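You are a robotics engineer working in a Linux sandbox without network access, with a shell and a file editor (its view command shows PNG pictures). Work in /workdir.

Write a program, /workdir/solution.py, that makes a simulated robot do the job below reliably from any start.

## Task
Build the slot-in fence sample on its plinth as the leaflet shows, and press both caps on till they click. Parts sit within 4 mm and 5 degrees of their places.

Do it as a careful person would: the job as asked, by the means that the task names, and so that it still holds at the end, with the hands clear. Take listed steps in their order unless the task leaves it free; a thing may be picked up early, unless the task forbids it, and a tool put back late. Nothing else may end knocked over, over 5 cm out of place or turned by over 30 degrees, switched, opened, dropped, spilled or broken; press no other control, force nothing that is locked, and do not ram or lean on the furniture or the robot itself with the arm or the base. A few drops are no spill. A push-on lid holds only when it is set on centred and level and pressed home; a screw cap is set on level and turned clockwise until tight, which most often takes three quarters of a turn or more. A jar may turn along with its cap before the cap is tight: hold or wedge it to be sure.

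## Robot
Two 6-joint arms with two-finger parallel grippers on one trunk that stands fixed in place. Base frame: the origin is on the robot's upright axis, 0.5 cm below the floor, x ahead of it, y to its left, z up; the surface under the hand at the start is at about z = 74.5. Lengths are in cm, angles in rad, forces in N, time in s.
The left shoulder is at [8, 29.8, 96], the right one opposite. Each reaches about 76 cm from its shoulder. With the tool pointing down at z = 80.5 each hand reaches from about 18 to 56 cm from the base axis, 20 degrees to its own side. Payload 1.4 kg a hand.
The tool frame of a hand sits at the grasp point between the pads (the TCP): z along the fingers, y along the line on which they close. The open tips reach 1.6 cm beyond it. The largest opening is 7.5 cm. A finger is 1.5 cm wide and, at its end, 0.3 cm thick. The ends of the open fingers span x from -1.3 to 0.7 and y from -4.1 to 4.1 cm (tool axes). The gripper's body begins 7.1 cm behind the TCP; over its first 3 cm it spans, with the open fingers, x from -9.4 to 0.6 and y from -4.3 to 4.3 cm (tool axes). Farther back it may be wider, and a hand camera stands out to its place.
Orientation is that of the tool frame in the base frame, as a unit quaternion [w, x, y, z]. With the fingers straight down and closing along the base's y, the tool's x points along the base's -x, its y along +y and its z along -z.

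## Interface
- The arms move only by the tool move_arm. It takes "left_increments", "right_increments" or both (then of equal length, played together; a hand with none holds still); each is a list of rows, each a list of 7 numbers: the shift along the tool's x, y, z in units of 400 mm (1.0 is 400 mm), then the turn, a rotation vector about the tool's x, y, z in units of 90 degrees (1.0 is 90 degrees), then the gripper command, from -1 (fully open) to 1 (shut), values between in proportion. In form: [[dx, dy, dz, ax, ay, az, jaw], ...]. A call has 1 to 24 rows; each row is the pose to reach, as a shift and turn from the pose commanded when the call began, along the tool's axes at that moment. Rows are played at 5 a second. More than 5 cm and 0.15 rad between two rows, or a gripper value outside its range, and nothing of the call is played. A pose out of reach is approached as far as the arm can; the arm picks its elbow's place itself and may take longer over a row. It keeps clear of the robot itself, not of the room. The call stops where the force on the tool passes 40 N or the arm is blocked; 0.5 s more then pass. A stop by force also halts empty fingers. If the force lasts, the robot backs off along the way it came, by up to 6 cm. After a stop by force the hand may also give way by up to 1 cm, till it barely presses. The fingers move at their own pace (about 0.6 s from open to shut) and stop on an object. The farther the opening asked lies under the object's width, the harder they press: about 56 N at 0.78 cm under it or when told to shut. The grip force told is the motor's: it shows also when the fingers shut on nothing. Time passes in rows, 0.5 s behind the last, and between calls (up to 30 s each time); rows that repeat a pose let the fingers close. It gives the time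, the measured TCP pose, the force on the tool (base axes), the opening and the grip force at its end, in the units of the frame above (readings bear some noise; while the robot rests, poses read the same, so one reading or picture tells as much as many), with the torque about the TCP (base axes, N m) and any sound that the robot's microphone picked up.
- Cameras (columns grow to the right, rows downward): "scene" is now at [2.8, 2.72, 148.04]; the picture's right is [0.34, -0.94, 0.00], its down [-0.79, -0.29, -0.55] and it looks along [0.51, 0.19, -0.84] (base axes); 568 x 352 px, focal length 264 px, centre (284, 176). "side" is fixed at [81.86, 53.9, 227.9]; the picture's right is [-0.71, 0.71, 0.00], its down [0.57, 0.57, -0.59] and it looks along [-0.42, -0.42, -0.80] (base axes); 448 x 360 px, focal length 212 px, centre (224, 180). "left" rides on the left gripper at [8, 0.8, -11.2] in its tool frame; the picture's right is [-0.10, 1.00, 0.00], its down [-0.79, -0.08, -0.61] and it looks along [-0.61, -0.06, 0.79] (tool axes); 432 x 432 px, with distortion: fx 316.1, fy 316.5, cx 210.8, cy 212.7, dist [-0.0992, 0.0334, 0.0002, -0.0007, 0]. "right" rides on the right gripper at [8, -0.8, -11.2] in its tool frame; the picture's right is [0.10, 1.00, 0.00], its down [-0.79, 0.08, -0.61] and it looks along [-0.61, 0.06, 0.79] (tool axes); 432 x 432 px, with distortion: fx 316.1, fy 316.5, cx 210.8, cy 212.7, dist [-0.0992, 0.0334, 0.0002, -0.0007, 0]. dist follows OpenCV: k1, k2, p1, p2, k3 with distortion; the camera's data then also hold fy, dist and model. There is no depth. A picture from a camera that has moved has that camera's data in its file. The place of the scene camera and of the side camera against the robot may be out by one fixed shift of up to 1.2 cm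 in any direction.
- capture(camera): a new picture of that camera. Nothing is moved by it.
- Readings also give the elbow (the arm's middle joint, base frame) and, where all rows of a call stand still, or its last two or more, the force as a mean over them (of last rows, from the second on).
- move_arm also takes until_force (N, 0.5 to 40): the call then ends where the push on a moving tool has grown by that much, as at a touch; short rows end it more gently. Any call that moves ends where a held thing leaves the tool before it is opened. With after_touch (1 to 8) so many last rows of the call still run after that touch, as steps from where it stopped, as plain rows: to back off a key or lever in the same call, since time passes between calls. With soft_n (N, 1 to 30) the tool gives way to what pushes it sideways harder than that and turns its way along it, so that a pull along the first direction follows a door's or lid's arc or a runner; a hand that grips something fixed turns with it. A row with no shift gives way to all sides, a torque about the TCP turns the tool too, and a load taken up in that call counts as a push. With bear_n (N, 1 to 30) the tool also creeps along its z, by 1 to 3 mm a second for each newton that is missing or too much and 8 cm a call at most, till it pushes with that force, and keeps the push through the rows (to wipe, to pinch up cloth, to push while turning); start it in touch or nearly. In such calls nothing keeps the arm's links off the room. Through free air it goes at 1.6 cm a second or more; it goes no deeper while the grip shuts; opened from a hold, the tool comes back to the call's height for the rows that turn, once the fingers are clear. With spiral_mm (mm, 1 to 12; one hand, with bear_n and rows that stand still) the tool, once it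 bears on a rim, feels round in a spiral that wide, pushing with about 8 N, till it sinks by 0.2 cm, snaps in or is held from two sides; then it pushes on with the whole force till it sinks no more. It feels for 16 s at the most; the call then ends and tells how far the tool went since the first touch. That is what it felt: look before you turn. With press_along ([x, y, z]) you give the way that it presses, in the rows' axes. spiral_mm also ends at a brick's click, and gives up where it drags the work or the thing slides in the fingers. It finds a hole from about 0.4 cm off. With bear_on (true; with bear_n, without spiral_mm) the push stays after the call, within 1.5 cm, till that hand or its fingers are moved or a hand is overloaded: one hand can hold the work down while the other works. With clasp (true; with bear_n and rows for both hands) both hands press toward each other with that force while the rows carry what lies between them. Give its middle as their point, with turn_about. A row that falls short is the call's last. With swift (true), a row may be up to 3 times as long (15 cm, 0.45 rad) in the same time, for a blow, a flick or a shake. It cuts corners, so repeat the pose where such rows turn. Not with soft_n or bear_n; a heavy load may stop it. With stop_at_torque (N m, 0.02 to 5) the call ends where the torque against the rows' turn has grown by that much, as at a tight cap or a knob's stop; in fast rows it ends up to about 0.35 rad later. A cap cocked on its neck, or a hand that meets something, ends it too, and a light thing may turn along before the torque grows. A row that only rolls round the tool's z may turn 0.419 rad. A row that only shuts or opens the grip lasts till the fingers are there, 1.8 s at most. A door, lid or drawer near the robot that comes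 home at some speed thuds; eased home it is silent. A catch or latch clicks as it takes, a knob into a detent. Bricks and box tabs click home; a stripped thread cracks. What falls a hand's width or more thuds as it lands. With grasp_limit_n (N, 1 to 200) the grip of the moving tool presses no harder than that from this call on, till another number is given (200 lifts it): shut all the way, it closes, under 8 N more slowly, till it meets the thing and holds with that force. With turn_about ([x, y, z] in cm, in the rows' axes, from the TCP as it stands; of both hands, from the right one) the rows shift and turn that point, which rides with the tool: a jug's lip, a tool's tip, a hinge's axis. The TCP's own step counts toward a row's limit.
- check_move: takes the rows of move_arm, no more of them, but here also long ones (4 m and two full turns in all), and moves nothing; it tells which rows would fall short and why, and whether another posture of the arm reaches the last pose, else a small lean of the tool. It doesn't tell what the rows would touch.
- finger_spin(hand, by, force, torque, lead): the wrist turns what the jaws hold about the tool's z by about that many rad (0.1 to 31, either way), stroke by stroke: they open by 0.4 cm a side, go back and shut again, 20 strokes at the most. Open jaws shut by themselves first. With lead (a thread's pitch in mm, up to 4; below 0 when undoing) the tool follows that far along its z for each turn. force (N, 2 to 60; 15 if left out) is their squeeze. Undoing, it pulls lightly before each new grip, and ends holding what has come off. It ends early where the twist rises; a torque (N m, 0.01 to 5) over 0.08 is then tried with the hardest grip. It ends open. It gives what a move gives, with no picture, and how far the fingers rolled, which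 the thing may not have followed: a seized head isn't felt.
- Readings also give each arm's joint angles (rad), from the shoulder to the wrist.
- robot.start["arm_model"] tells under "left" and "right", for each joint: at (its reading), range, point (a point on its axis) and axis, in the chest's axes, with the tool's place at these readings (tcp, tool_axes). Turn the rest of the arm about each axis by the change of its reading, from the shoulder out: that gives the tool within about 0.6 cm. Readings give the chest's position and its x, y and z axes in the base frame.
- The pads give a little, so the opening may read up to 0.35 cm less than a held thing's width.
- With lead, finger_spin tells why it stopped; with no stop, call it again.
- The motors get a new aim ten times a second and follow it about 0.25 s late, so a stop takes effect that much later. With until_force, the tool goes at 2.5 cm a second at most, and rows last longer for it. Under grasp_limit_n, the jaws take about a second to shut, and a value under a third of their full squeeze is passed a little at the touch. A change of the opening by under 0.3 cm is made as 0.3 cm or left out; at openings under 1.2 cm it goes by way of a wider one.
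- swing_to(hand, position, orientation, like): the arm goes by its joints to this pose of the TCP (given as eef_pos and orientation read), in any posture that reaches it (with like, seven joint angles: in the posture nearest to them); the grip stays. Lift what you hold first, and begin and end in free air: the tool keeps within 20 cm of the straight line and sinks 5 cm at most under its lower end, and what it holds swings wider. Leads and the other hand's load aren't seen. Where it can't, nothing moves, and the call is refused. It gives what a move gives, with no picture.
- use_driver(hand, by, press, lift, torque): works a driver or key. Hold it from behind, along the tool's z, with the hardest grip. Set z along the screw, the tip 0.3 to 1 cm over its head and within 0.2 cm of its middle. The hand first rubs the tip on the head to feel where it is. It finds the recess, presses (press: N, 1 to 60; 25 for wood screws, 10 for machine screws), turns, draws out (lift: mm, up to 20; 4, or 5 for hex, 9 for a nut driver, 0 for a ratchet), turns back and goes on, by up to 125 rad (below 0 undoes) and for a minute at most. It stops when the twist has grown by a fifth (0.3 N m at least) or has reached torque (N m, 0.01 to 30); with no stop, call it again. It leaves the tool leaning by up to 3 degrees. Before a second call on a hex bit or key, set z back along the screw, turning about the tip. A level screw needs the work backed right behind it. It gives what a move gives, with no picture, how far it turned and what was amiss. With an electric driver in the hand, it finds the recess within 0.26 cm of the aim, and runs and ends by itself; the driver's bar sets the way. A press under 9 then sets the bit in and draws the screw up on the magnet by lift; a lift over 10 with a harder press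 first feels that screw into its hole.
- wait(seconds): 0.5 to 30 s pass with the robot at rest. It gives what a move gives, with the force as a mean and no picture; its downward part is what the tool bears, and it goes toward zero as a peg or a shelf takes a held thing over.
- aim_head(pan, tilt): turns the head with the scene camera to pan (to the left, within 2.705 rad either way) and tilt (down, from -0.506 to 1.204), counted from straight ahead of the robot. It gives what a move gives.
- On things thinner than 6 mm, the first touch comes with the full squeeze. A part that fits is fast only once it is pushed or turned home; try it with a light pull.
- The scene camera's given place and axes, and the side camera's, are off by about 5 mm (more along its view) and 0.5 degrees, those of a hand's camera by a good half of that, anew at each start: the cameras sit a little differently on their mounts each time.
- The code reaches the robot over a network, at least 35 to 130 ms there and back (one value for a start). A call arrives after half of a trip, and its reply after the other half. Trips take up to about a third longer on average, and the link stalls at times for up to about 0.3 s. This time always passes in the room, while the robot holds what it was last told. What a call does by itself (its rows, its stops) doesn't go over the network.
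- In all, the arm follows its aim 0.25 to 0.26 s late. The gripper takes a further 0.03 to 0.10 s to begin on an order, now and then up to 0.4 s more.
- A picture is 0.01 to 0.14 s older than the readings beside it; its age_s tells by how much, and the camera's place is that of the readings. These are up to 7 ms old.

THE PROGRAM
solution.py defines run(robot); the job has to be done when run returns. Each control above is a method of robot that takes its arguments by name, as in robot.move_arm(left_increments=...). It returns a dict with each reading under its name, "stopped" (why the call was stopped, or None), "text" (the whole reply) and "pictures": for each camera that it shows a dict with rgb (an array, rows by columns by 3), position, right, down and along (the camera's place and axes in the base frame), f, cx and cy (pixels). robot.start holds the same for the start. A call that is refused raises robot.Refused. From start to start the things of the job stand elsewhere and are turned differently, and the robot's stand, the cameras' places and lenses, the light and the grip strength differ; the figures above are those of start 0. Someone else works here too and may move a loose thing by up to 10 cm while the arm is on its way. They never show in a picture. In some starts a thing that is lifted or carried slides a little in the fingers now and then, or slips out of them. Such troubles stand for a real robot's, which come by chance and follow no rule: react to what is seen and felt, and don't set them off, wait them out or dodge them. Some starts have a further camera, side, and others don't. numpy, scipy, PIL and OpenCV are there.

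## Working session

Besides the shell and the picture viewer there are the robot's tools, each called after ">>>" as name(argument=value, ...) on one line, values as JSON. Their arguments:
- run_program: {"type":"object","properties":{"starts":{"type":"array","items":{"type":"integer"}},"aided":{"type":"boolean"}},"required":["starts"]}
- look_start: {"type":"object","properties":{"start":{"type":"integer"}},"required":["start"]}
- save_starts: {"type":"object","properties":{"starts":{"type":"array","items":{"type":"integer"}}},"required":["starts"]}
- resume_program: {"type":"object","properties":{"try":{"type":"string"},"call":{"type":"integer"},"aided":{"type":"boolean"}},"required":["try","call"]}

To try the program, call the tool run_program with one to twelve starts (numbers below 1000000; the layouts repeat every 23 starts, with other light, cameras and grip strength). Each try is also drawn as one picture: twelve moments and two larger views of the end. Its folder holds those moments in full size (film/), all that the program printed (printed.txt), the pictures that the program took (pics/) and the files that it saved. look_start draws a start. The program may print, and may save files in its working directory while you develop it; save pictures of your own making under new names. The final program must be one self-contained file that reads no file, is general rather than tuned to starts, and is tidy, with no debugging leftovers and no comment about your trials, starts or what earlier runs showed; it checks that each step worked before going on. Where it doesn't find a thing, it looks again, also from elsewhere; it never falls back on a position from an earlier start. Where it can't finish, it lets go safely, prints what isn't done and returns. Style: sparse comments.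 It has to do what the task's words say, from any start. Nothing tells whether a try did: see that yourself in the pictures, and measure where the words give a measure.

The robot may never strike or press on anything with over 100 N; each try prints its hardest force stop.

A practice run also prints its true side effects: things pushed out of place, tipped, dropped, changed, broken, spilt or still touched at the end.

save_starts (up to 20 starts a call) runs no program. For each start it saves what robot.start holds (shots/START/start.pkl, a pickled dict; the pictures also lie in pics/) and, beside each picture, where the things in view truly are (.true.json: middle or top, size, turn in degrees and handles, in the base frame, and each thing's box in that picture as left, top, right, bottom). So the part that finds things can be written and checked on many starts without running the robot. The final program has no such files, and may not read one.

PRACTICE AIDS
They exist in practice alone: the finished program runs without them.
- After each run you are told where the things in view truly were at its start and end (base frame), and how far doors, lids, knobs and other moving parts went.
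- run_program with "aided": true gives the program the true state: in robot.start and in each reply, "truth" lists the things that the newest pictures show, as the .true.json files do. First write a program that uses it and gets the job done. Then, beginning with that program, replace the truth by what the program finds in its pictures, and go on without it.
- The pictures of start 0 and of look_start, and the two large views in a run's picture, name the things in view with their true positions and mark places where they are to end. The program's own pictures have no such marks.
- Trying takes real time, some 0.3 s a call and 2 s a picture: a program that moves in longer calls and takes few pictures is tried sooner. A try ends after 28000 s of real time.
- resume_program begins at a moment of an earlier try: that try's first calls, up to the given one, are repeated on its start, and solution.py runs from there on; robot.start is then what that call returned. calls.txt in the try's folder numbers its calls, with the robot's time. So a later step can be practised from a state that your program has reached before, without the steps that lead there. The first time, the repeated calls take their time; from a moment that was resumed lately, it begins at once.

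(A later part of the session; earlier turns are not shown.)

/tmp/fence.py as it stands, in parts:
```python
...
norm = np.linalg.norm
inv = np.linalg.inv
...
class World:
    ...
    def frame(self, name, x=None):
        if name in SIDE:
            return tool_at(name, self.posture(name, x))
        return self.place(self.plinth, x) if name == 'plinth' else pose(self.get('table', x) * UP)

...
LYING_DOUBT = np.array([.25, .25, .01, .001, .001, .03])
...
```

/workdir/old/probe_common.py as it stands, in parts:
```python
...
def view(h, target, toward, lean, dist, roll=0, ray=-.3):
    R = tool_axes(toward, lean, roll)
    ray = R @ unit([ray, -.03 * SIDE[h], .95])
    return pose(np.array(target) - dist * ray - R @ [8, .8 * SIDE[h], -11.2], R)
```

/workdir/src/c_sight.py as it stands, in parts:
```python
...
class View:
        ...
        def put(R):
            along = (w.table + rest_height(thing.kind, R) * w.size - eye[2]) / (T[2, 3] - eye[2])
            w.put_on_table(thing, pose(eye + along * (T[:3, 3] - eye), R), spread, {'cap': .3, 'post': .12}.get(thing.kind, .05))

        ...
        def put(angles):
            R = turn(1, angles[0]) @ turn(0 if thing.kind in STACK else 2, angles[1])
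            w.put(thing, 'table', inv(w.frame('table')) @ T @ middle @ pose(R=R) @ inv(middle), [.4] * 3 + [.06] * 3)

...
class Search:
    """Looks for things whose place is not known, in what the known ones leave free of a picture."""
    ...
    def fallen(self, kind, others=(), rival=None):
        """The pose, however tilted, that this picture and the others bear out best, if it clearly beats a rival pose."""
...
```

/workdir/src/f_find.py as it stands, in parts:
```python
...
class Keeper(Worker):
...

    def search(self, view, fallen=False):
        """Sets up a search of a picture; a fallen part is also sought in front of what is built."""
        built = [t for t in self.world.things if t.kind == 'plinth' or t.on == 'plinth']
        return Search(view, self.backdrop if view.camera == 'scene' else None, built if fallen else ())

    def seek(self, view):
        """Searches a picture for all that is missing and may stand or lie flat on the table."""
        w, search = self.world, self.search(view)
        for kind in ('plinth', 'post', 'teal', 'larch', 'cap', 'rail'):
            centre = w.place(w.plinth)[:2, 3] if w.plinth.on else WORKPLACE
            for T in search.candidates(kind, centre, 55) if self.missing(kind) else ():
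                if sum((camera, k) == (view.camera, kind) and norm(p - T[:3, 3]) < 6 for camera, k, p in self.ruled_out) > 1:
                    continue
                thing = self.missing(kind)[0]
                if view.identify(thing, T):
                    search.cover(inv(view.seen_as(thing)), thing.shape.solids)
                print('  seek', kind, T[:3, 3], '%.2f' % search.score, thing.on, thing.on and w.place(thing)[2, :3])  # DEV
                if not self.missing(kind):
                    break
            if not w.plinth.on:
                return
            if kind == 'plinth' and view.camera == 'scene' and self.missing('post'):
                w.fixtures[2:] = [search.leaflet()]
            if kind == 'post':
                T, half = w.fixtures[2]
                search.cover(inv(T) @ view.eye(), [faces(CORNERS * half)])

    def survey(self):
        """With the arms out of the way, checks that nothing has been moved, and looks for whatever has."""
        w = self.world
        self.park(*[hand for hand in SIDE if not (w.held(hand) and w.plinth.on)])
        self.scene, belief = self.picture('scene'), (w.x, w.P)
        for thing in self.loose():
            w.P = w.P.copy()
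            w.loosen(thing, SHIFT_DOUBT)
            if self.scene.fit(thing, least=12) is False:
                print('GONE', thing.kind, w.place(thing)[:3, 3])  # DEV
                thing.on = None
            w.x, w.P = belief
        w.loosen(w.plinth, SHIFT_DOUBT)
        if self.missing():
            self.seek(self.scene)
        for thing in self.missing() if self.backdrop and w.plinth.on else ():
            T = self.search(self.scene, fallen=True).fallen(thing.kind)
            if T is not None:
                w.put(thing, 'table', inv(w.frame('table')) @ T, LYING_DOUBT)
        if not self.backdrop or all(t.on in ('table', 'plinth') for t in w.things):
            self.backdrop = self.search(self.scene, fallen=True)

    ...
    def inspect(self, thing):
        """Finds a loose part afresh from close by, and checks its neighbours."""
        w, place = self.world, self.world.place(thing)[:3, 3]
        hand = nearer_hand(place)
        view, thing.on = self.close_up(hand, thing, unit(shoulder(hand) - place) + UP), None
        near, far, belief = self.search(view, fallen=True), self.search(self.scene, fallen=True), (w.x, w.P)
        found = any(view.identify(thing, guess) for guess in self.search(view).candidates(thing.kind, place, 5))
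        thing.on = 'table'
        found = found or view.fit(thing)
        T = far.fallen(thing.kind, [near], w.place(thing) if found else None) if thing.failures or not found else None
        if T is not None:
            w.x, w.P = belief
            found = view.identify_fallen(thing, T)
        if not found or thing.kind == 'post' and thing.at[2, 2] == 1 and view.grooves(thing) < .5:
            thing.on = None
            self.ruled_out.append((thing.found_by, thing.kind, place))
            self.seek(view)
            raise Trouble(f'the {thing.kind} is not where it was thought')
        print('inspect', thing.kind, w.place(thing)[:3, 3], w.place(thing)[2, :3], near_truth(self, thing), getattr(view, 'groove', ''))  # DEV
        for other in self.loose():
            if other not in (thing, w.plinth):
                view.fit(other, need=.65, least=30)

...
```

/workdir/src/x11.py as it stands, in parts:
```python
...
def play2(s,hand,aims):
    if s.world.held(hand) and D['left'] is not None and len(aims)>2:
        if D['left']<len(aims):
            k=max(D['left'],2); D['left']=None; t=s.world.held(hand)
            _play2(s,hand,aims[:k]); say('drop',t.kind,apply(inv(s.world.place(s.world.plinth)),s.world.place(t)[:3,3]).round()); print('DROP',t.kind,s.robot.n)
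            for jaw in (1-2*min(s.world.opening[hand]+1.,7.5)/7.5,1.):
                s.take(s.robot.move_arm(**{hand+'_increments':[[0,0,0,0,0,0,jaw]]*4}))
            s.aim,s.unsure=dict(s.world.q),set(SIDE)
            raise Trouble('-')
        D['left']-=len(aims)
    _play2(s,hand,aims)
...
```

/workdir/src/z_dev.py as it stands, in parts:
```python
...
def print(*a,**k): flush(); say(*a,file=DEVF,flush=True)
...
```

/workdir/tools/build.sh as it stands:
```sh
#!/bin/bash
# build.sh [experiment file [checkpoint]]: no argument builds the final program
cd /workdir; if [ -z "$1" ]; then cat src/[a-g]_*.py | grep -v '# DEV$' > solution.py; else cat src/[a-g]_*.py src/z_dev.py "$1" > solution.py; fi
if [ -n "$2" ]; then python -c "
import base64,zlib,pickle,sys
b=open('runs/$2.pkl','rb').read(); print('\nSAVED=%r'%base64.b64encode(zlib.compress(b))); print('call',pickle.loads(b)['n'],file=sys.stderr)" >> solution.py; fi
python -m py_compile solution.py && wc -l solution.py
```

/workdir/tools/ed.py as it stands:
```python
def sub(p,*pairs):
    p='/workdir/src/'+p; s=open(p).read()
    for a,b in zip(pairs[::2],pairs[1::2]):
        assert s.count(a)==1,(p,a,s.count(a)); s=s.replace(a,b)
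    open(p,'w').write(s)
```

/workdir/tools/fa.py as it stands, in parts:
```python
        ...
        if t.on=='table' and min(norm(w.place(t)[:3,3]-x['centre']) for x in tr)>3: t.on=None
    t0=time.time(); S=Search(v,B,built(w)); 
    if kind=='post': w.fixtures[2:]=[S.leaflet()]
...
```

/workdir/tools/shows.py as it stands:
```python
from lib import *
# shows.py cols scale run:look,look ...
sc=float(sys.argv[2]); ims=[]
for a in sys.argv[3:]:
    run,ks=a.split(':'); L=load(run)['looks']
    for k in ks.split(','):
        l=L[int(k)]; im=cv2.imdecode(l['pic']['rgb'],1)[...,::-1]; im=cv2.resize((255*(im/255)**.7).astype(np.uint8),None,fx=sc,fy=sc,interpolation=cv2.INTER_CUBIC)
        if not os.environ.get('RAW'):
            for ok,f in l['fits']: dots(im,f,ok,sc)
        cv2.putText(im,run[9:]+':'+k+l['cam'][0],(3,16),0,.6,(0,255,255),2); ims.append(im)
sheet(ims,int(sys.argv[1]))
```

View /workdir/v/a.png

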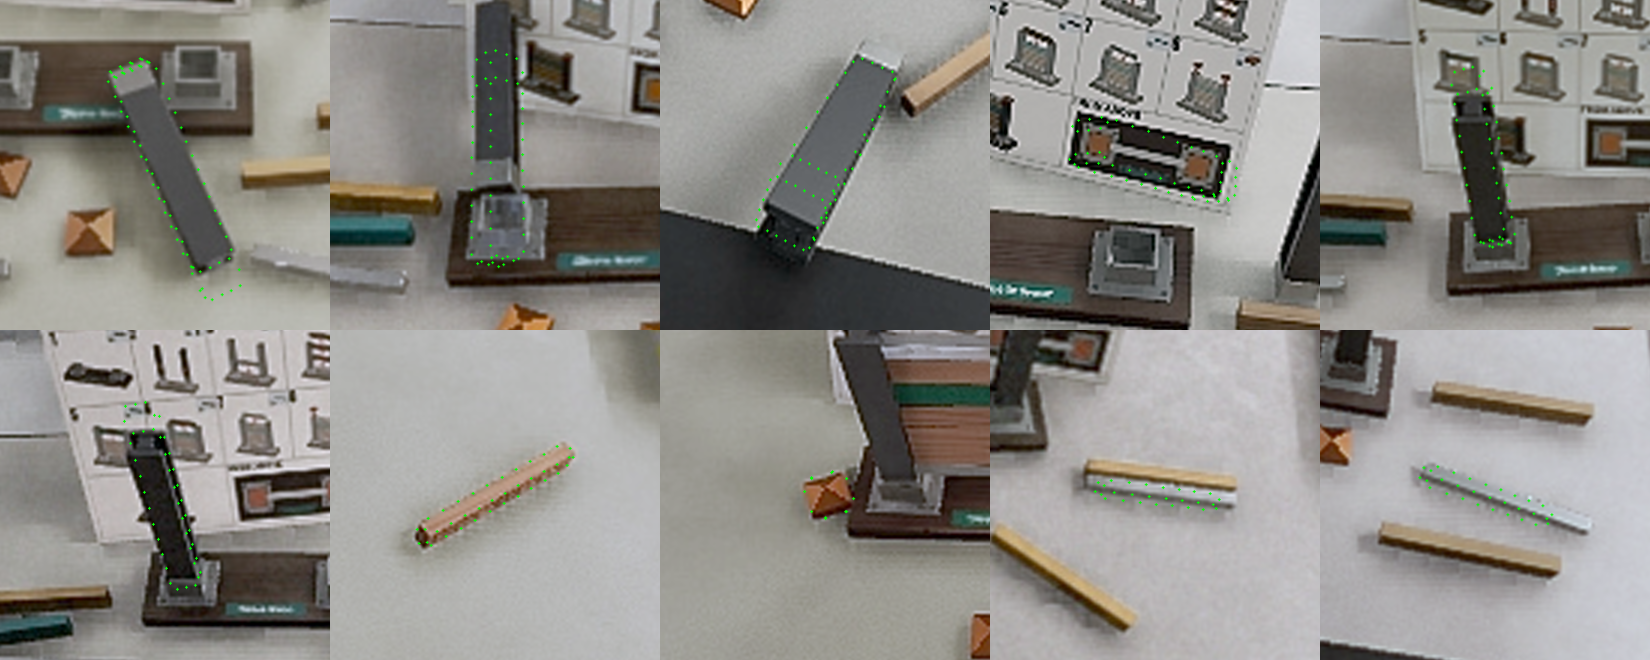

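```bash
cd /workdir/tools && cat lib.py && for s in 6 7 8; do echo == $s; grep -n -E "DROP|TROUBLE|CHECKPOINT|look [0-9]+ @ [0-9]+ s " ../runs/031_start$s/dev.txt | cut -c1-150 | head -24; done; history | tail -1
```

```text
import glob,pickle,os,sys,time
_src=''.join(open(f).read() for f in sorted(glob.glob('/workdir/src/[a-g]_*.py')))
open('/tmp/fence.py','w').write(_src); sys.path.insert(0,'/tmp')
from fence import *
np.set_printoptions(precision=3,suppress=True,linewidth=220)
KIND={'fence plinth':'plinth','grooved post':'post','fence rail':'rail','larch slat':'larch','teal slat':'teal','pyramid cap':'cap'}
def meas(r,h):
    w,x,y,z=r[h+'_orientation']; return pose(r[h+'_eef_pos'],Rotation.from_quat([x,y,z,w]).as_matrix())
def take(w,r):
    for h in SIDE: w.moved(h,np.delete(np.array(r[h+'_joint angles']),2)); w.opening[h]=r[h+'_opening']
def decode(p): return {**p,'rgb':cv2.imdecode(p['rgb'],1)} if p['rgb'].ndim<3 else p
def canvas(v,sc=2): return cv2.resize((255*(v.rgb[...,::-1].clip(0,255)/255)**.7).astype(np.uint8),None,fx=sc,fy=sc,interpolation=cv2.INTER_CUBIC)
def dots(im,l,ok,sc=2):
    for p,a,f in zip(l['u'],l['agree'],l['found']): cv2.circle(im,tuple(np.round((p+.5)*sc-.5).astype(int)),0,((0,255,0) if ok else (255,200,0)) if a else (0,0,255) if f else (255,0,255),2)
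def sheet(ims,cols,out='/workdir/v/a.png'):
    h=max(i.shape[0] for i in ims);w=max(i.shape[1] for i in ims); M=np.zeros((-(-len(ims)//cols)*h,cols*w,3),np.uint8)
    for k,i in enumerate(ims): M[k//cols*h:k//cols*h+i.shape[0],k%cols*w:k%cols*w+i.shape[1]]=i
    cv2.imwrite(out,M)
import zlib
def load(run): return pickle.load(open(f'/workdir/runs/{run}/log.pkl','rb'))
def world_of(l):
    d=pickle.loads(zlib.decompress(l['world'])); w=World(74.)
    for k,v in d.items():
        if k!='things': setattr(w,k,v)
    w.P=w.L.astype(float)@w.L.T.astype(float)
    for t,e in zip(w.things,d['things']): t.__dict__.update(e)
    return w
def view_of(l): w=world_of(l); return w,View(w,l['cam'],decode(l['pic']))
def overlay(v,sc=2):
    im=canvas(v,sc); w=v.world
    for t in w.known():
        e,p,u,n,o=v.marks(t,v.seen_as(t),[])
        for a in u: cv2.circle(im,tuple(np.round((a+.5)*sc-.5).astype(int)),0,{'rail':(0,0,255),'post':(0,255,255)}.get(t.kind,(0,255,0)),2)
    return im
def job_of(l):
    job=Builder.__new__(Builder); job.world=world_of(l); job.rng=np.random.default_rng(0); job.ruled_out=[]; return job,job.world
== 6
3:  look 0 @ 5 s | plinth n149 s8.0 1.00 z4
29:  look 15 @ 42 s | plinth n149 s0.2 1.00 z0
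30:CHECKPOINT p0 42 clock 97.6 real 92
31:  look 16 @ 43 s | plinth n149 s1.0 1.00 z0 + n67 s1.1 1.00 z0 + n64 s1.0 1.00 z1 | rail n30 s1.0 1.00 z0 | larch n44 s1.1 1.00 z0 + n10 s0.9 1.00 
41:DROP post 57
42:TROUBLE -
45:  look 21 @ 65 s | plinth n149 s1.0 0.98 z0 + n67 s1.1 0.97 z0 | rail n30 s1.0 1.00 z0 | larch n44 s1.1 1.00 z0 + n10 s0.9 1.00 z0 | larch n42 s0.8
58:TROUBLE the post is not where it was thought
59:  look 23 @ 73 s | plinth n150 s1.0 0.98 z0 + n67 s1.1 0.97 z0 | rail n30 s1.0 1.00 z0 | larch n44 s1.1 1.00 z0 + n10 s0.9 1.00 z0 | larch n42 s0.8
80:TROUBLE the post did not go in
82:  look 32 @ 113 s | plinth n118 s1.0 1.00 z0 + n51 s0.8 0.71 z0 | rail n30 s1.0 1.00 z0 | larch n42 s1.1 1.00 z0 + n6 s0.9 1.00 z0 | larch n42 s0.8
93:TROUBLE the post did not go in
95:  look 36 @ 132 s | plinth n118 s1.0 1.00 z0 + n51 s0.8 0.80 z0 | rail n30 s1.0 1.00 z0 | larch n40 s1.1 1.00 z0 + n6 s0.9 1.00 z0 | larch n42 s0.8
97:TROUBLE there is no place to look from
99:TROUBLE the left arm finds no free way
== 7
3:  look 0 @ 5 s | plinth n113 s7.5 1.00 z2
30:  look 15 @ 42 s | plinth n113 s0.2 1.00 z0
31:CHECKPOINT p0 42 clock 105.1 real 97
32:  look 16 @ 43 s | plinth n113 s0.8 1.00 z0 + n53 s0.9 0.97 z0 + n48 s0.9 1.00 z0 | rail n20 s0.7 1.00 z0 | larch n30 s1.0 0.76 z0 + n6 s0.8 1.00 z
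39:DROP post 52
40:TROUBLE -
43:  look 20 @ 58 s | plinth n113 s0.8 1.00 z0 + n53 s0.9 0.97 z0 | larch n30 s1.0 0.76 z0 + n6 s0.8 0.80 z0 | larch n34 s0.8 1.00 z0 | larch n36 s0.9
55:TROUBLE the post did not go in
57:  look 25 @ 77 s | plinth n73 s0.8 1.00 z0 + n53 s0.9 0.97 z0 | larch n34 s0.8 1.00 z0 | larch n36 s0.9 1.00 z0 + n6 s0.9 1.00 z0 | rail n22 s0.8 0
79:CHECKPOINT p1 121 clock 282.4 real 310
80:  look 35 @ 123 s | plinth n106 s0.8 1.00 z0 +! n61 s3.8 0.25 z24
85:TROUBLE the post is not where it was thought
86:  look 37 @ 130 s | plinth n106 s0.8 1.00 z0 +! n41 s0.7 0.41 z4
91:TROUBLE the post is not where it was thought
92:  look 39 @ 137 s | plinth n106 s0.8 1.00 z0 +! n38 s0.8 0.35 z1
98:TROUBLE the post is not where it was thought
99:  look 41 @ 144 s | plinth n106 s0.8 1.00 z0 +! n39 s0.8 0.43 z1
105:TROUBLE the post is not where it was thought
106:  look 43 @ 151 s | plinth n106 s0.8 1.00 z0 +! n34 s0.9 0.48 z5
111:TROUBLE the post is not where it was thought
112:  look 45 @ 158 s 
== 8
3:  look 0 @ 5 s | plinth n98 s6.3 1.00 z0
30:  look 15 @ 41 s | plinth n98 s0.2 1.00 z0
31:CHECKPOINT p0 41 clock 102.8 real 90
32:  look 16 @ 42 s | plinth n98 s0.7 1.00 z0 + n47 s0.8 0.96 z1 + n50 s0.8 1.00 z0 | rail n18 s0.7 0.94 z0 | larch n32 s0.7 1.00 z0 + n6 s0.8 1.00 z0
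39:DROP post 52
40:TROUBLE -
43:  look 20 @ 58 s | plinth n98 s0.7 1.00 z0 + n47 s0.8 0.96 z0 | rail n18 s0.7 1.00 z0 | larch n32 s0.7 1.00 z0 + n6 s0.8 1.00 z0 | larch n27 s0.6 0
52:TROUBLE the post is not made out over its place
54:  look 24 @ 74 s | plinth n84 s0.7 0.94 z0 + n47 s0.8 0.96 z1 | larch n32 s0.7 1.00 z0 + n6 s0.8 1.00 z0 | larch n27 s0.6 0.94 z0 + n6 s0.7 1.00 z0
76:TROUBLE the right arm finds no free way
82:  look 33 @ 127 s | plinth n76 s0.7 0.97 z0 +! n41 s3.0 0.32 z9
89:CHECKPOINT p1 129 clock 299.5 real 325
90:  look 35 @ 132 s | plinth n92 s0.7 0.97 z0 + n38 s0.6 0.58 z0 | rail n18 s0.7 1.00 z0 | larch n32 s0.7 1.00 z0 + n6 s0.8 1.00 z0 | larch n27 s0.6 
93:TROUBLE no way to take it
94:  look 37 @ 139 s | plinth n92 s0.7 1.00 z0 + n41 s0.6 0.52 z1 | rail n18 s0.7 0.94 z0 | larch n32 s0.7 1.00 z0 + n6 s0.8 1.00 z0 | larch n27 s0.6 
97:TROUBLE the post is not where it was thought
98:  look 39 @ 146 s | plinth n92 s0.7 0.95 z0 +! n38 s0.6 0.48 z2
104:TROUBLE no way to take it
105:  look 41 @ 153 s | plinth n92 s0.7 0.97 z0 +! n38 s0.6 0.44 z1
115:DROP post 163
116:TROUBLE -
119:  look 45 @ 171 s | plinth n92 s0.7 0.97 z0 | rail n18 s0.6 1.00 z0 | larch n32 s0.7 1.00 z0 + n6 s0.8 1.00 z0 | larch n27 s0.6 0.94 z0 + n6 s0.7 
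131:TROUBLE the post is not where it was thought
132:  look 47 @ 178 s 
```

```bash
cd /workdir/tools && export OMP_NUM_THREADS=1 && RAW=1 python shows.py 3 1 031_start6:16,21,23 031_start7:20,35,45 031_start8:24,35,45 && python -c "
import cv2; a=cv2.imread('/workdir/v/a.png'); print(a.shape)"
```

```text
(1056, 1704, 3)
```

View /workdir/v/a.png

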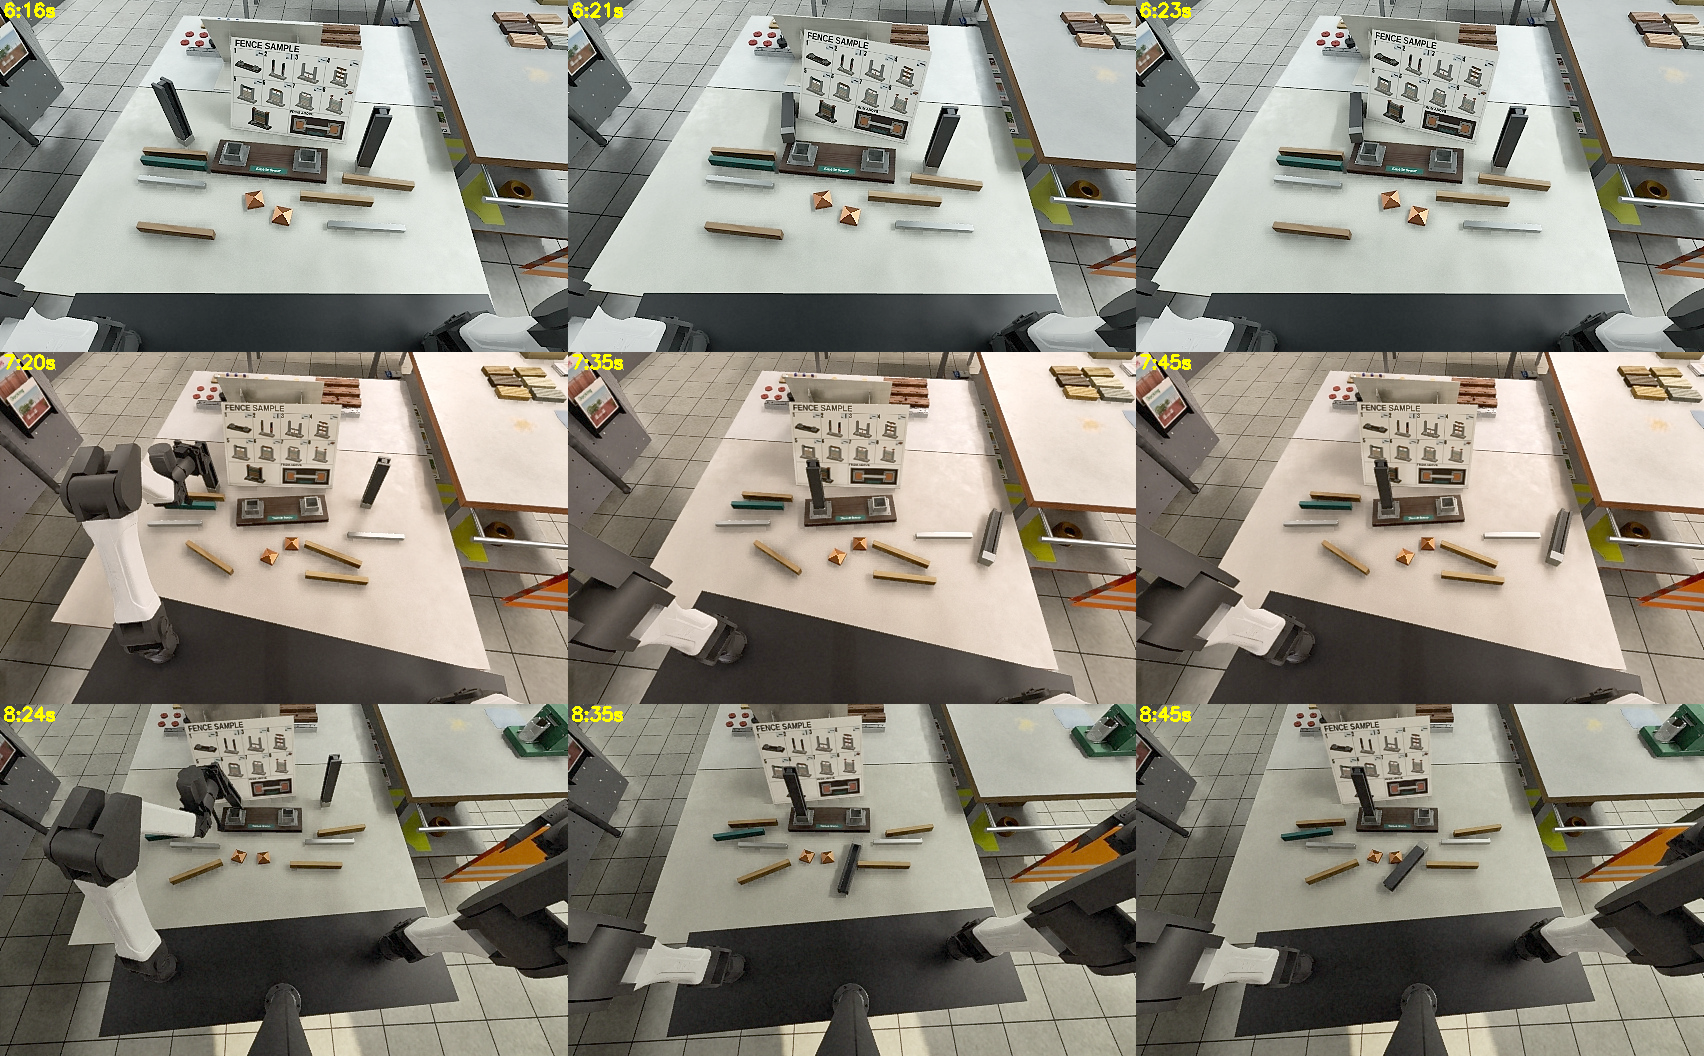

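```bash
cd /workdir/tools && export OMP_NUM_THREADS=1 && python - <<'E'
from ed import sub
sub('f_find.py','''    def search(self, view, fallen=False):
        """Sets up a search of a picture; a fallen part is also sought in front of what is built."""
        built = [t for t in self.world.things if t.kind == 'plinth' or t.on == 'plinth']
        return Search(view, self.backdrop if view.camera == 'scene' else None, built if fallen else ())
''','''    def built(self, but_kind=None):
        return [t for t in self.world.things if 'plinth' in (t.kind, t.on) and t.kind != but_kind]

    def search(self, view, fallen=None):
        """Sets up a search of a picture; a fallen part is also sought in front of what is built."""
        return Search(view, self.backdrop if view.camera == 'scene' else None, self.built(fallen.kind) if fallen else ())
''',
"T = self.search(self.scene, fallen=True).fallen(thing.kind)","T = self.search(self.scene, thing).fallen(thing.kind)",
"self.backdrop = self.search(self.scene, fallen=True)","self.backdrop = Search(self.scene, before=self.built())",
"self.search(view, fallen=True), self.search(self.scene, fallen=True)","self.search(view, thing), self.search(self.scene, thing)")
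E
sed -i 's/S=Search(v,B,built(w));/S=Search(v,B,[t for t in built(w) if t.kind!=kind]);/' fa.py
python fa.py 031_start6:21:post 031_start7:35:post 031_start8:35:post 031_start8:45:post; cat d7.py
```

```text
  fallen post 1 0.71 0.00 [ 65.994 -11.184  84.271] [-0.5   -0.57   0.652]
031_start6:21:post 0.71 [ 66.  -11.2  84.3] tilt 49 [57.7, -25.9, 86.3] 0 1.9s
  fallen post 1 0.61 0.00 [ 54.187 -33.264  78.989] [-0.072  0.957 -0.279]
031_start7:35:post 0.61 [ 54.2 -33.3  79. ] tilt 106 [56.2, -34.3, 75.2] 90 1.7s
  fallen post 1 0.56 0.00 [40.394 -4.335 84.33 ] [ 0.321  0.451 -0.833]
031_start8:35:post 0.56 [40.4 -4.3 84.3] tilt 146 [38.5, -3.6, 75.9] 90 1.7s
  fallen post 1 0.47 0.00 [32.656  3.26  81.773] [-0.821  0.225  0.525]
031_start8:45:post 0.47 [32.7  3.3 81.8] tilt 58 [38.9, 0.8, 75.9] 90 1.7s
from lib import *
import io,contextlib
from multiprocessing import Pool
def one(run):
    l=load(run)['looks'][0]; w,v=view_of(l); t0=time.time()
    job=Keeper.__new__(Keeper); job.world=w; job.ruled_out=[]; w.fixtures=[MAST,BEAM]
    with contextlib.redirect_stdout(io.StringIO()): job.seek(v)
    tr=[t for t in l['truth'] if t['name'] in KIND]; p=[t for t in tr if 'plinth' in t['name']][0]; d0=w.place(w.plinth)[:2,3]-p['centre'][:2]; e=[]
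    for t in tr:
        kind=KIND[t['name']]; c=[w.place(a) for a in w.known(kind)]
        if not c: e.append('MISS '+kind); continue
        T=min(c,key=lambda T:norm(T[:2,3]-t['centre'][:2]-d0)); d=norm(T[:2,3]-t['centre'][:2]-d0)
        if d>2 or T[2,2]<.9: e.append('%s%.1f%s'%(kind,d,'F'*(T[2,2]<.9).item()))
    return '%s %.1f %s %.0fs'%(run[9:],norm(d0),' '.join(e),time.time()-t0)
with Pool(2) as P: print(' | '.join(P.map(one,[r for r in sorted(os.listdir('../runs')) if r[:3] in sys.argv[1:]])))
```

```bash
cd /workdir/tools && export OMP_NUM_THREADS=1 && python - <<'E'
from ed import sub
sub('f_find.py','''                if sum((camera, k) == (view.camera, kind) and norm(p - T[:3, 3]) < 6 for camera, k, p in self.ruled_out) > 1:
''','''                if self.refuted(view.camera, kind, T):
''','''    def built(self, but_kind=None):''','''    def refuted(self, camera, kind, T):
        return sum((c, k) == (camera, kind) and norm(place - T[:3, 3]) < 6 for c, k, place in self.ruled_out) > 1

    def built(self, but_kind=None):''',
'''            if T is not None:
                w.put(thing, 'table', inv(w.frame('table')) @ T, LYING_DOUBT)
''','''            if T is not None and not self.refuted(None, thing.kind, T):
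                w.put(thing, 'table', inv(w.frame('table')) @ T, LYING_DOUBT)
                thing.found_by = None
''')
E
sed -i 's/job.ruled_out=\[\]; w.fixtures/job.ruled_out=[]; job.backdrop=None; w.fixtures/' d7.py
python d7.py 027; cd ..; tools/build.sh src/x11.py
```

```text
10 0.4  6s | 11 0.8  6s | 14 1.1  6s | 16 0.6  6s | 17 0.9  6s | 18 1.3  6s | 19 0.9  7s | 20 0.5  6s | 21 1.3  5s | 22 0.9  5s
1991 solution.py
```

>>> run_program(starts=[1,2,3,4,5,7,8,9], aided=true)

```text
start 1: the program ran to its end; ended at 264 s after 124 calls; force stops 0; side effects: none; picture: runs/032_start1/film.png
truly, at the start (base frame, cm): fence plinth middle [55.8, 17.4, 76.3], turned -68.0 degrees; grooved post middle [68.7, 45.1, 84.7], turned -69.0 degrees; grooved post middle [63.3, -4.2, 84.7], turned -60.0 degrees; fence rail middle [41.0, 45.5, 74.5], turned -81.0 degrees; larch slat middle [38.3, -5.9, 75.1], turned -109.0 degrees; larch slat middle [34.3, 43.2, 75.1], turned -84.0 degrees; larch slat middle [56.8, -15.1, 75.1], turned -78.0 degrees; teal slat middle [47.1, 50.4, 75.1], turned -93.0 degrees; larch slat middle [56.4, 46.6, 75.1], turned -91.0 degrees; fence rail middle [51.6, -16.2, 74.5], turned -87.0 degrees; pyramid cap middle [37.5, 16.3, 74.7], turned -83.0 degrees; pyramid cap middle [40.8, 8.0, 74.7], turned -98.0 degrees
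truly, at the end (base frame, cm): fence plinth middle [55.8, 17.4, 76.3], turned -68.0 degrees; grooved post middle [51.7, 27.3, 87.3], turned -68.0 degrees; grooved post middle [59.8, 7.5, 87.3], turned -68.0 degrees; fence rail middle [41.0, 45.5, 74.5], turned -81.0 degrees; larch slat middle [38.3, -5.9, 75.1], turned -109.0 degrees; larch slat middle [34.3, 43.2, 75.1], turned -84.0 degrees; larch slat middle [56.8, -15.1, 75.1], turned -78.0 degrees; teal slat middle [47.1, 50.4, 75.1], turned -93.0 degrees; larch slat middle [56.4, 46.6, 75.1], turned -91.0 degrees; fence rail middle [51.6, -16.2, 74.5], turned -87.0 degrees; pyramid cap middle [37.5, 16.3, 74.7], turned -83.0 degrees; pyramid cap middle [40.8, 8.0, 74.7], turned -98.0 degrees
done 2 calls 124 looks 34 real 276

start 2: the program ran to its end; ended at 262 s after 126 calls; force stops 0; side effects: none; picture: runs/032_start2/film.png
truly, at the start (base frame, cm): fence plinth middle [54.1, 25.4, 76.3], turned -78.0 degrees; grooved post middle [56.6, 54.6, 84.8], turned -96.0 degrees; grooved post middle [74.5, 4.8, 84.8], turned -57.0 degrees; fence rail middle [28.1, 37.1, 74.5], turned -70.0 degrees; larch slat middle [49.2, -1.4, 75.1], turned -72.0 degrees; larch slat middle [35.0, 53.6, 75.1], turned -74.0 degrees; larch slat middle [58.4, -7.8, 75.1], turned -71.0 degrees; teal slat middle [44.3, 55.6, 75.1], turned -76.0 degrees; larch slat middle [48.3, 57.7, 75.1], turned -71.0 degrees; fence rail middle [38.1, -4.7, 74.5], turned -91.0 degrees; pyramid cap middle [41.6, 32.3, 74.7], turned -92.0 degrees; pyramid cap middle [37.1, 21.4, 74.7], turned -75.0 degrees; fence sample leaflet middle [74.7, 32.2, 86.0], turned -81.0 degrees
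truly, at the end (base frame, cm): fence plinth middle [54.1, 25.4, 76.3], turned -78.0 degrees; grooved post middle [51.8, 36.1, 87.4], turned -78.0 degrees; grooved post middle [56.4, 14.8, 87.4], turned -78.0 degrees; fence rail middle [28.1, 37.1, 74.5], turned -70.0 degrees; larch slat middle [49.2, -1.4, 75.1], turned -72.0 degrees; larch slat middle [35.0, 53.6, 75.1], turned -74.0 degrees; larch slat middle [58.4, -7.8, 75.1], turned -71.0 degrees; teal slat middle [44.3, 55.6, 75.1], turned -76.0 degrees; larch slat middle [48.3, 57.7, 75.1], turned -71.0 degrees; fence rail middle [38.1, -4.7, 74.5], turned -91.0 degrees; pyramid cap middle [41.6, 32.3, 74.7], turned -92.0 degrees; pyramid cap middle [37.1, 21.4, 74.7], turned -75.0 degrees
done 2 calls 126 looks 34 real 271

start 3: the program ran to its end; ended at 273 s after 122 calls; force stops 0; side effects: none; picture: runs/032_start3/film.png
truly, at the start (base frame, cm): fence plinth middle [56.4, 16.2, 76.5], turned -78.0 degrees; grooved post middle [62.2, 40.4, 85.5], turned -122.0 degrees; grooved post middle [62.3, -7.2, 85.5], turned -80.0 degrees; fence rail middle [45.0, 47.5, 74.5], turned -86.0 degrees; larch slat middle [40.6, -7.4, 75.2], turned -52.0 degrees; larch slat middle [27.4, 31.5, 75.2], turned -120.0 degrees; larch slat middle [57.5, -15.5, 75.2], turned -85.0 degrees; teal slat middle [50.3, 48.8, 75.2], turned -80.0 degrees; larch slat middle [55.9, 47.4, 75.2], turned -84.0 degrees; fence rail middle [50.8, -18.2, 74.5], turned -84.0 degrees; pyramid cap middle [42.5, 22.7, 74.7], turned -100.0 degrees; pyramid cap middle [43.7, 7.6, 74.7], turned -74.0 degrees
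truly, at the end (base frame, cm): fence plinth middle [56.4, 16.2, 76.5], turned -78.0 degrees; grooved post middle [53.8, 27.5, 88.4], turned -78.0 degrees; grooved post middle [58.8, 4.9, 88.4], turned -78.0 degrees; fence rail middle [45.0, 47.5, 74.5], turned -86.0 degrees; larch slat middle [40.6, -7.4, 75.2], turned -52.0 degrees; larch slat middle [27.4, 31.5, 75.2], turned -120.0 degrees; larch slat middle [57.5, -15.5, 75.2], turned -85.0 degrees; teal slat middle [50.3, 48.8, 75.2], turned -80.0 degrees; larch slat middle [55.9, 47.4, 75.2], turned -84.0 degrees; fence rail middle [50.8, -18.2, 74.5], turned -84.0 degrees; pyramid cap middle [42.5, 22.7, 74.7], turned -100.0 degrees; pyramid cap middle [43.7, 7.6, 74.7], turned -74.0 degrees
done 2 calls 122 looks 34 real 287

start 4: the program ran to its end; ended at 278 s after 131 calls; force stops 0; side effects: none; picture: runs/032_start4/film.png
truly, at the start (base frame, cm): fence plinth middle [53.9, 22.6, 76.1], turned -76.0 degrees; grooved post middle [57.9, 46.8, 84.6], turned -98.0 degrees; grooved post middle [67.1, -6.0, 84.6], turned -68.0 degrees; fence rail middle [40.7, 53.8, 74.3], turned -76.0 degrees; larch slat middle [38.4, -1.7, 74.9], turned -113.0 degrees; larch slat middle [26.2, 43.5, 74.9], turned -115.0 degrees; larch slat middle [59.7, -11.3, 74.9], turned -82.0 degrees; teal slat middle [45.9, 54.5, 74.9], turned -85.0 degrees; larch slat middle [51.1, 53.2, 74.9], turned -79.0 degrees; fence rail middle [52.5, -8.1, 74.3], turned -74.0 degrees; pyramid cap middle [39.9, 33.1, 74.5], turned -102.0 degrees; pyramid cap middle [43.0, 15.1, 74.5], turned -43.0 degrees; fence sample leaflet middle [75.9, 27.2, 87.2], turned -79.0 degrees
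truly, at the end (base frame, cm): fence plinth middle [53.9, 22.6, 76.1], turned -76.0 degrees; grooved post middle [51.4, 33.1, 87.2], turned -76.0 degrees; grooved post middle [56.5, 12.1, 87.2], turned -76.0 degrees; fence rail middle [40.7, 53.8, 74.3], turned -76.0 degrees; larch slat middle [38.4, -1.7, 74.9], turned -113.0 degrees; larch slat middle [26.2, 43.5, 74.9], turned -115.0 degrees; larch slat middle [59.7, -11.3, 74.9], turned -82.0 degrees; teal slat middle [45.9, 54.5, 74.9], turned -85.0 degrees; larch slat middle [51.1, 53.2, 74.9], turned -79.0 degrees; fence rail middle [52.5, -8.1, 74.3], turned -74.0 degrees; pyramid cap middle [39.9, 33.1, 74.5], turned -102.0 degrees; pyramid cap middle [43.0, 15.1, 74.5], turned -43.0 degrees
done 2 calls 131 looks 35 real 282

start 5: the program ran to its end; ended at 281 s after 137 calls; force stops 0; side effects: none; picture: runs/032_start5/film.png
truly, at the start (base frame, cm): fence plinth middle [56.5, 16.0, 77.5], turned -93.0 degrees; grooved post middle [61.6, 46.2, 86.2], turned -97.0 degrees; grooved post middle [63.1, -7.2, 86.2], turned -51.0 degrees; fence rail middle [44.2, 48.2, 75.7], turned -96.0 degrees; larch slat middle [44.8, -5.8, 76.3], turned -83.0 degrees; larch slat middle [31.5, 33.6, 76.3], turned -74.0 degrees; larch slat middle [56.9, -17.5, 76.3], turned -83.0 degrees; teal slat middle [49.8, 51.7, 76.3], turned -82.0 degrees; larch slat middle [55.0, 50.6, 76.3], turned -81.0 degrees; fence rail middle [50.4, -16.6, 75.7], turned -80.0 degrees; pyramid cap middle [41.5, 26.0, 75.9], turned -64.0 degrees; pyramid cap middle [40.1, 17.0, 75.9], turned -105.0 degrees
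truly, at the end (base frame, cm): fence plinth middle [56.5, 16.0, 77.5], turned -93.0 degrees; grooved post middle [57.1, 27.1, 88.9], turned -93.0 degrees; grooved post middle [55.9, 4.9, 88.9], turned -93.0 degrees; fence rail middle [44.2, 48.2, 75.7], turned -96.0 degrees; larch slat middle [44.8, -5.8, 76.3], turned -83.0 degrees; larch slat middle [31.5, 33.6, 76.3], turned -74.0 degrees; larch slat middle [56.9, -17.5, 76.3], turned -83.0 degrees; teal slat middle [49.8, 51.7, 76.3], turned -82.0 degrees; larch slat middle [55.0, 50.6, 76.3], turned -81.0 degrees; fence rail middle [50.4, -16.6, 75.7], turned -80.0 degrees; pyramid cap middle [41.5, 26.0, 75.9], turned -64.0 degrees; pyramid cap middle [40.1, 17.0, 75.9], turned -105.0 degrees
done 2 calls 137 looks 35 real 298

start 7: the program ran to its end; ended at 276 s after 127 calls; force stops 0; side effects: none; picture: runs/032_start7/film.png
truly, at the start (base frame, cm): fence plinth middle [56.9, 14.3, 75.9], turned -74.0 degrees; grooved post middle [61.8, 42.2, 84.1], turned -93.0 degrees; grooved post middle [66.9, -15.3, 84.1], turned -93.0 degrees; fence rail middle [43.6, 49.6, 74.2], turned -77.0 degrees; larch slat middle [35.4, -7.5, 74.7], turned -84.0 degrees; larch slat middle [33.6, 32.8, 74.7], turned -111.0 degrees; larch slat middle [43.1, -5.4, 74.7], turned -102.0 degrees; teal slat middle [51.6, 47.4, 74.7], turned -80.0 degrees; larch slat middle [56.4, 45.6, 74.7], turned -81.0 degrees; fence rail middle [53.3, -19.0, 74.2], turned -81.0 degrees; pyramid cap middle [38.2, 14.2, 74.4], turned -104.0 degrees; pyramid cap middle [44.5, 8.1, 74.4], turned -79.0 degrees
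truly, at the end (base frame, cm): fence plinth middle [56.9, 14.3, 75.9], turned -74.0 degrees; grooved post middle [54.1, 24.3, 86.6], turned -74.0 degrees; grooved post middle [59.7, 4.3, 86.6], turned -74.0 degrees; fence rail middle [43.6, 49.6, 74.2], turned -77.0 degrees; larch slat middle [35.4, -7.5, 74.7], turned -84.0 degrees; larch slat middle [33.6, 32.8, 74.7], turned -111.0 degrees; larch slat middle [43.1, -5.4, 74.7], turned -102.0 degrees; teal slat middle [51.6, 47.4, 74.7], turned -80.0 degrees; larch slat middle [56.4, 45.6, 74.7], turned -81.0 degrees; fence rail middle [53.3, -19.0, 74.2], turned -81.0 degrees; pyramid cap middle [38.2, 14.2, 74.4], turned -104.0 degrees; pyramid cap middle [44.5, 8.1, 74.4], turned -79.0 degrees
done 2 calls 127 looks 35 real 285

start 8: the program ran to its end; ended at 273 s after 129 calls; force stops 0; side effects: none; picture: runs/032_start8/film.png
truly, at the start (base frame, cm): fence plinth middle [60.7, 3.3, 76.6], turned -96.0 degrees; grooved post middle [70.2, 34.5, 84.9], turned -117.0 degrees; grooved post middle [67.9, -24.2, 84.9], turned -87.0 degrees; fence rail middle [50.6, 29.8, 74.8], turned -97.0 degrees; larch slat middle [37.8, -15.7, 75.4], turned -96.0 degrees; larch slat middle [38.9, 28.0, 75.4], turned -70.0 degrees; larch slat middle [52.4, -28.1, 75.4], turned -86.0 degrees; teal slat middle [56.3, 39.4, 75.4], turned -85.0 degrees; larch slat middle [61.4, 34.4, 75.4], turned -91.0 degrees; fence rail middle [47.8, -22.7, 74.8], turned -94.0 degrees; pyramid cap middle [44.5, 12.8, 75.0], turned -115.0 degrees; pyramid cap middle [43.0, 3.4, 75.0], turned -87.0 degrees
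truly, at the end (base frame, cm): fence plinth middle [60.7, 3.3, 76.6], turned -96.0 degrees; grooved post middle [61.7, 13.9, 87.5], turned -96.0 degrees; grooved post middle [59.7, -7.3, 87.5], turned -96.0 degrees; fence rail middle [50.6, 29.8, 74.8], turned -97.0 degrees; larch slat middle [37.8, -15.7, 75.4], turned -96.0 degrees; larch slat middle [38.9, 28.0, 75.4], turned -70.0 degrees; larch slat middle [52.4, -28.1, 75.4], turned -86.0 degrees; teal slat middle [56.3, 39.4, 75.4], turned -85.0 degrees; larch slat middle [61.4, 34.4, 75.4], turned -91.0 degrees; fence rail middle [47.8, -22.7, 74.8], turned -94.0 degrees; pyramid cap middle [44.5, 12.8, 75.0], turned -115.0 degrees; pyramid cap middle [43.0, 3.4, 75.0], turned -87.0 degrees
done 2 calls 129 looks 35 real 279

start 9: the program ran to its end; ended at 267 s after 124 calls; force stops 0; side effects: none; picture: runs/032_start9/film.png
truly, at the start (base frame, cm): fence plinth middle [55.8, 8.1, 75.8], turned -93.0 degrees; grooved post middle [68.4, 31.7, 84.7], turned -111.0 degrees; grooved post middle [61.6, -21.2, 84.7], turned -121.0 degrees; fence rail middle [50.3, 38.0, 73.9], turned -96.0 degrees; larch slat middle [31.5, -19.1, 74.6], turned -94.0 degrees; larch slat middle [36.0, 34.4, 74.6], turned -91.0 degrees; larch slat middle [53.0, -25.1, 74.6], turned -92.0 degrees; teal slat middle [56.0, 40.8, 74.6], turned -98.0 degrees; larch slat middle [62.5, 38.6, 74.6], turned -96.0 degrees; fence rail middle [47.0, -26.4, 73.9], turned -102.0 degrees; pyramid cap middle [43.4, 19.7, 74.2], turned -99.0 degrees; pyramid cap middle [43.5, -2.2, 74.2], turned -90.0 degrees
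truly, at the end (base frame, cm): fence plinth middle [55.8, 8.1, 75.8], turned -93.0 degrees; grooved post middle [56.4, 19.4, 87.5], turned -93.0 degrees; grooved post middle [55.1, -3.2, 87.5], turned -93.0 degrees; fence rail middle [50.3, 38.0, 73.9], turned -96.0 degrees; larch slat middle [31.5, -19.1, 74.6], turned -94.0 degrees; larch slat middle [36.0, 34.4, 74.6], turned -91.0 degrees; larch slat middle [53.0, -25.1, 74.6], turned -92.0 degrees; teal slat middle [56.0, 40.8, 74.6], turned -98.0 degrees; larch slat middle [62.5, 38.6, 74.6], turned -96.0 degrees; fence rail middle [47.0, -26.4, 73.9], turned -102.0 degrees; pyramid cap middle [43.4, 19.7, 74.2], turned -99.0 degrees; pyramid cap middle [43.5, -2.2, 74.2], turned -90.0 degrees
done 2 calls 124 looks 35 real 284
```

```bash
cd /workdir && grep -h behind runs/032_*/dev.txt | sort -k2 -n | tail -5; grep -h behind runs/032_*/dev.txt | sort -k3 -n | tail -3; grep -c behind runs/032_*/dev.txt | tr '\n' ' '; python - <<'E'
s=open('src/x11.py').read()
s=s.replace("and len(aims)>2:","and norm(aims[-1]-s.aim[hand])>1e-9:").replace("D['left']-=len(aims)","D['left']-=len(aims)-1")
open('src/x11.py','w').write(s)
E
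tools/build.sh src/x11.py
```

```text
  behind 1.06 0.015
  behind 1.07 0.018
  behind 1.13 0.036
  behind 1.06 0.015
  behind 1.07 0.018
  behind 1.13 0.036
runs/032_start1/dev.txt:0 runs/032_start2/dev.txt:2 runs/032_start3/dev.txt:0 runs/032_start4/dev.txt:1 runs/032_start5/dev.txt:0 runs/032_start7/dev.txt:0 runs/032_start8/dev.txt:0 runs/032_start9/dev.txt:0 1991 solution.py
```

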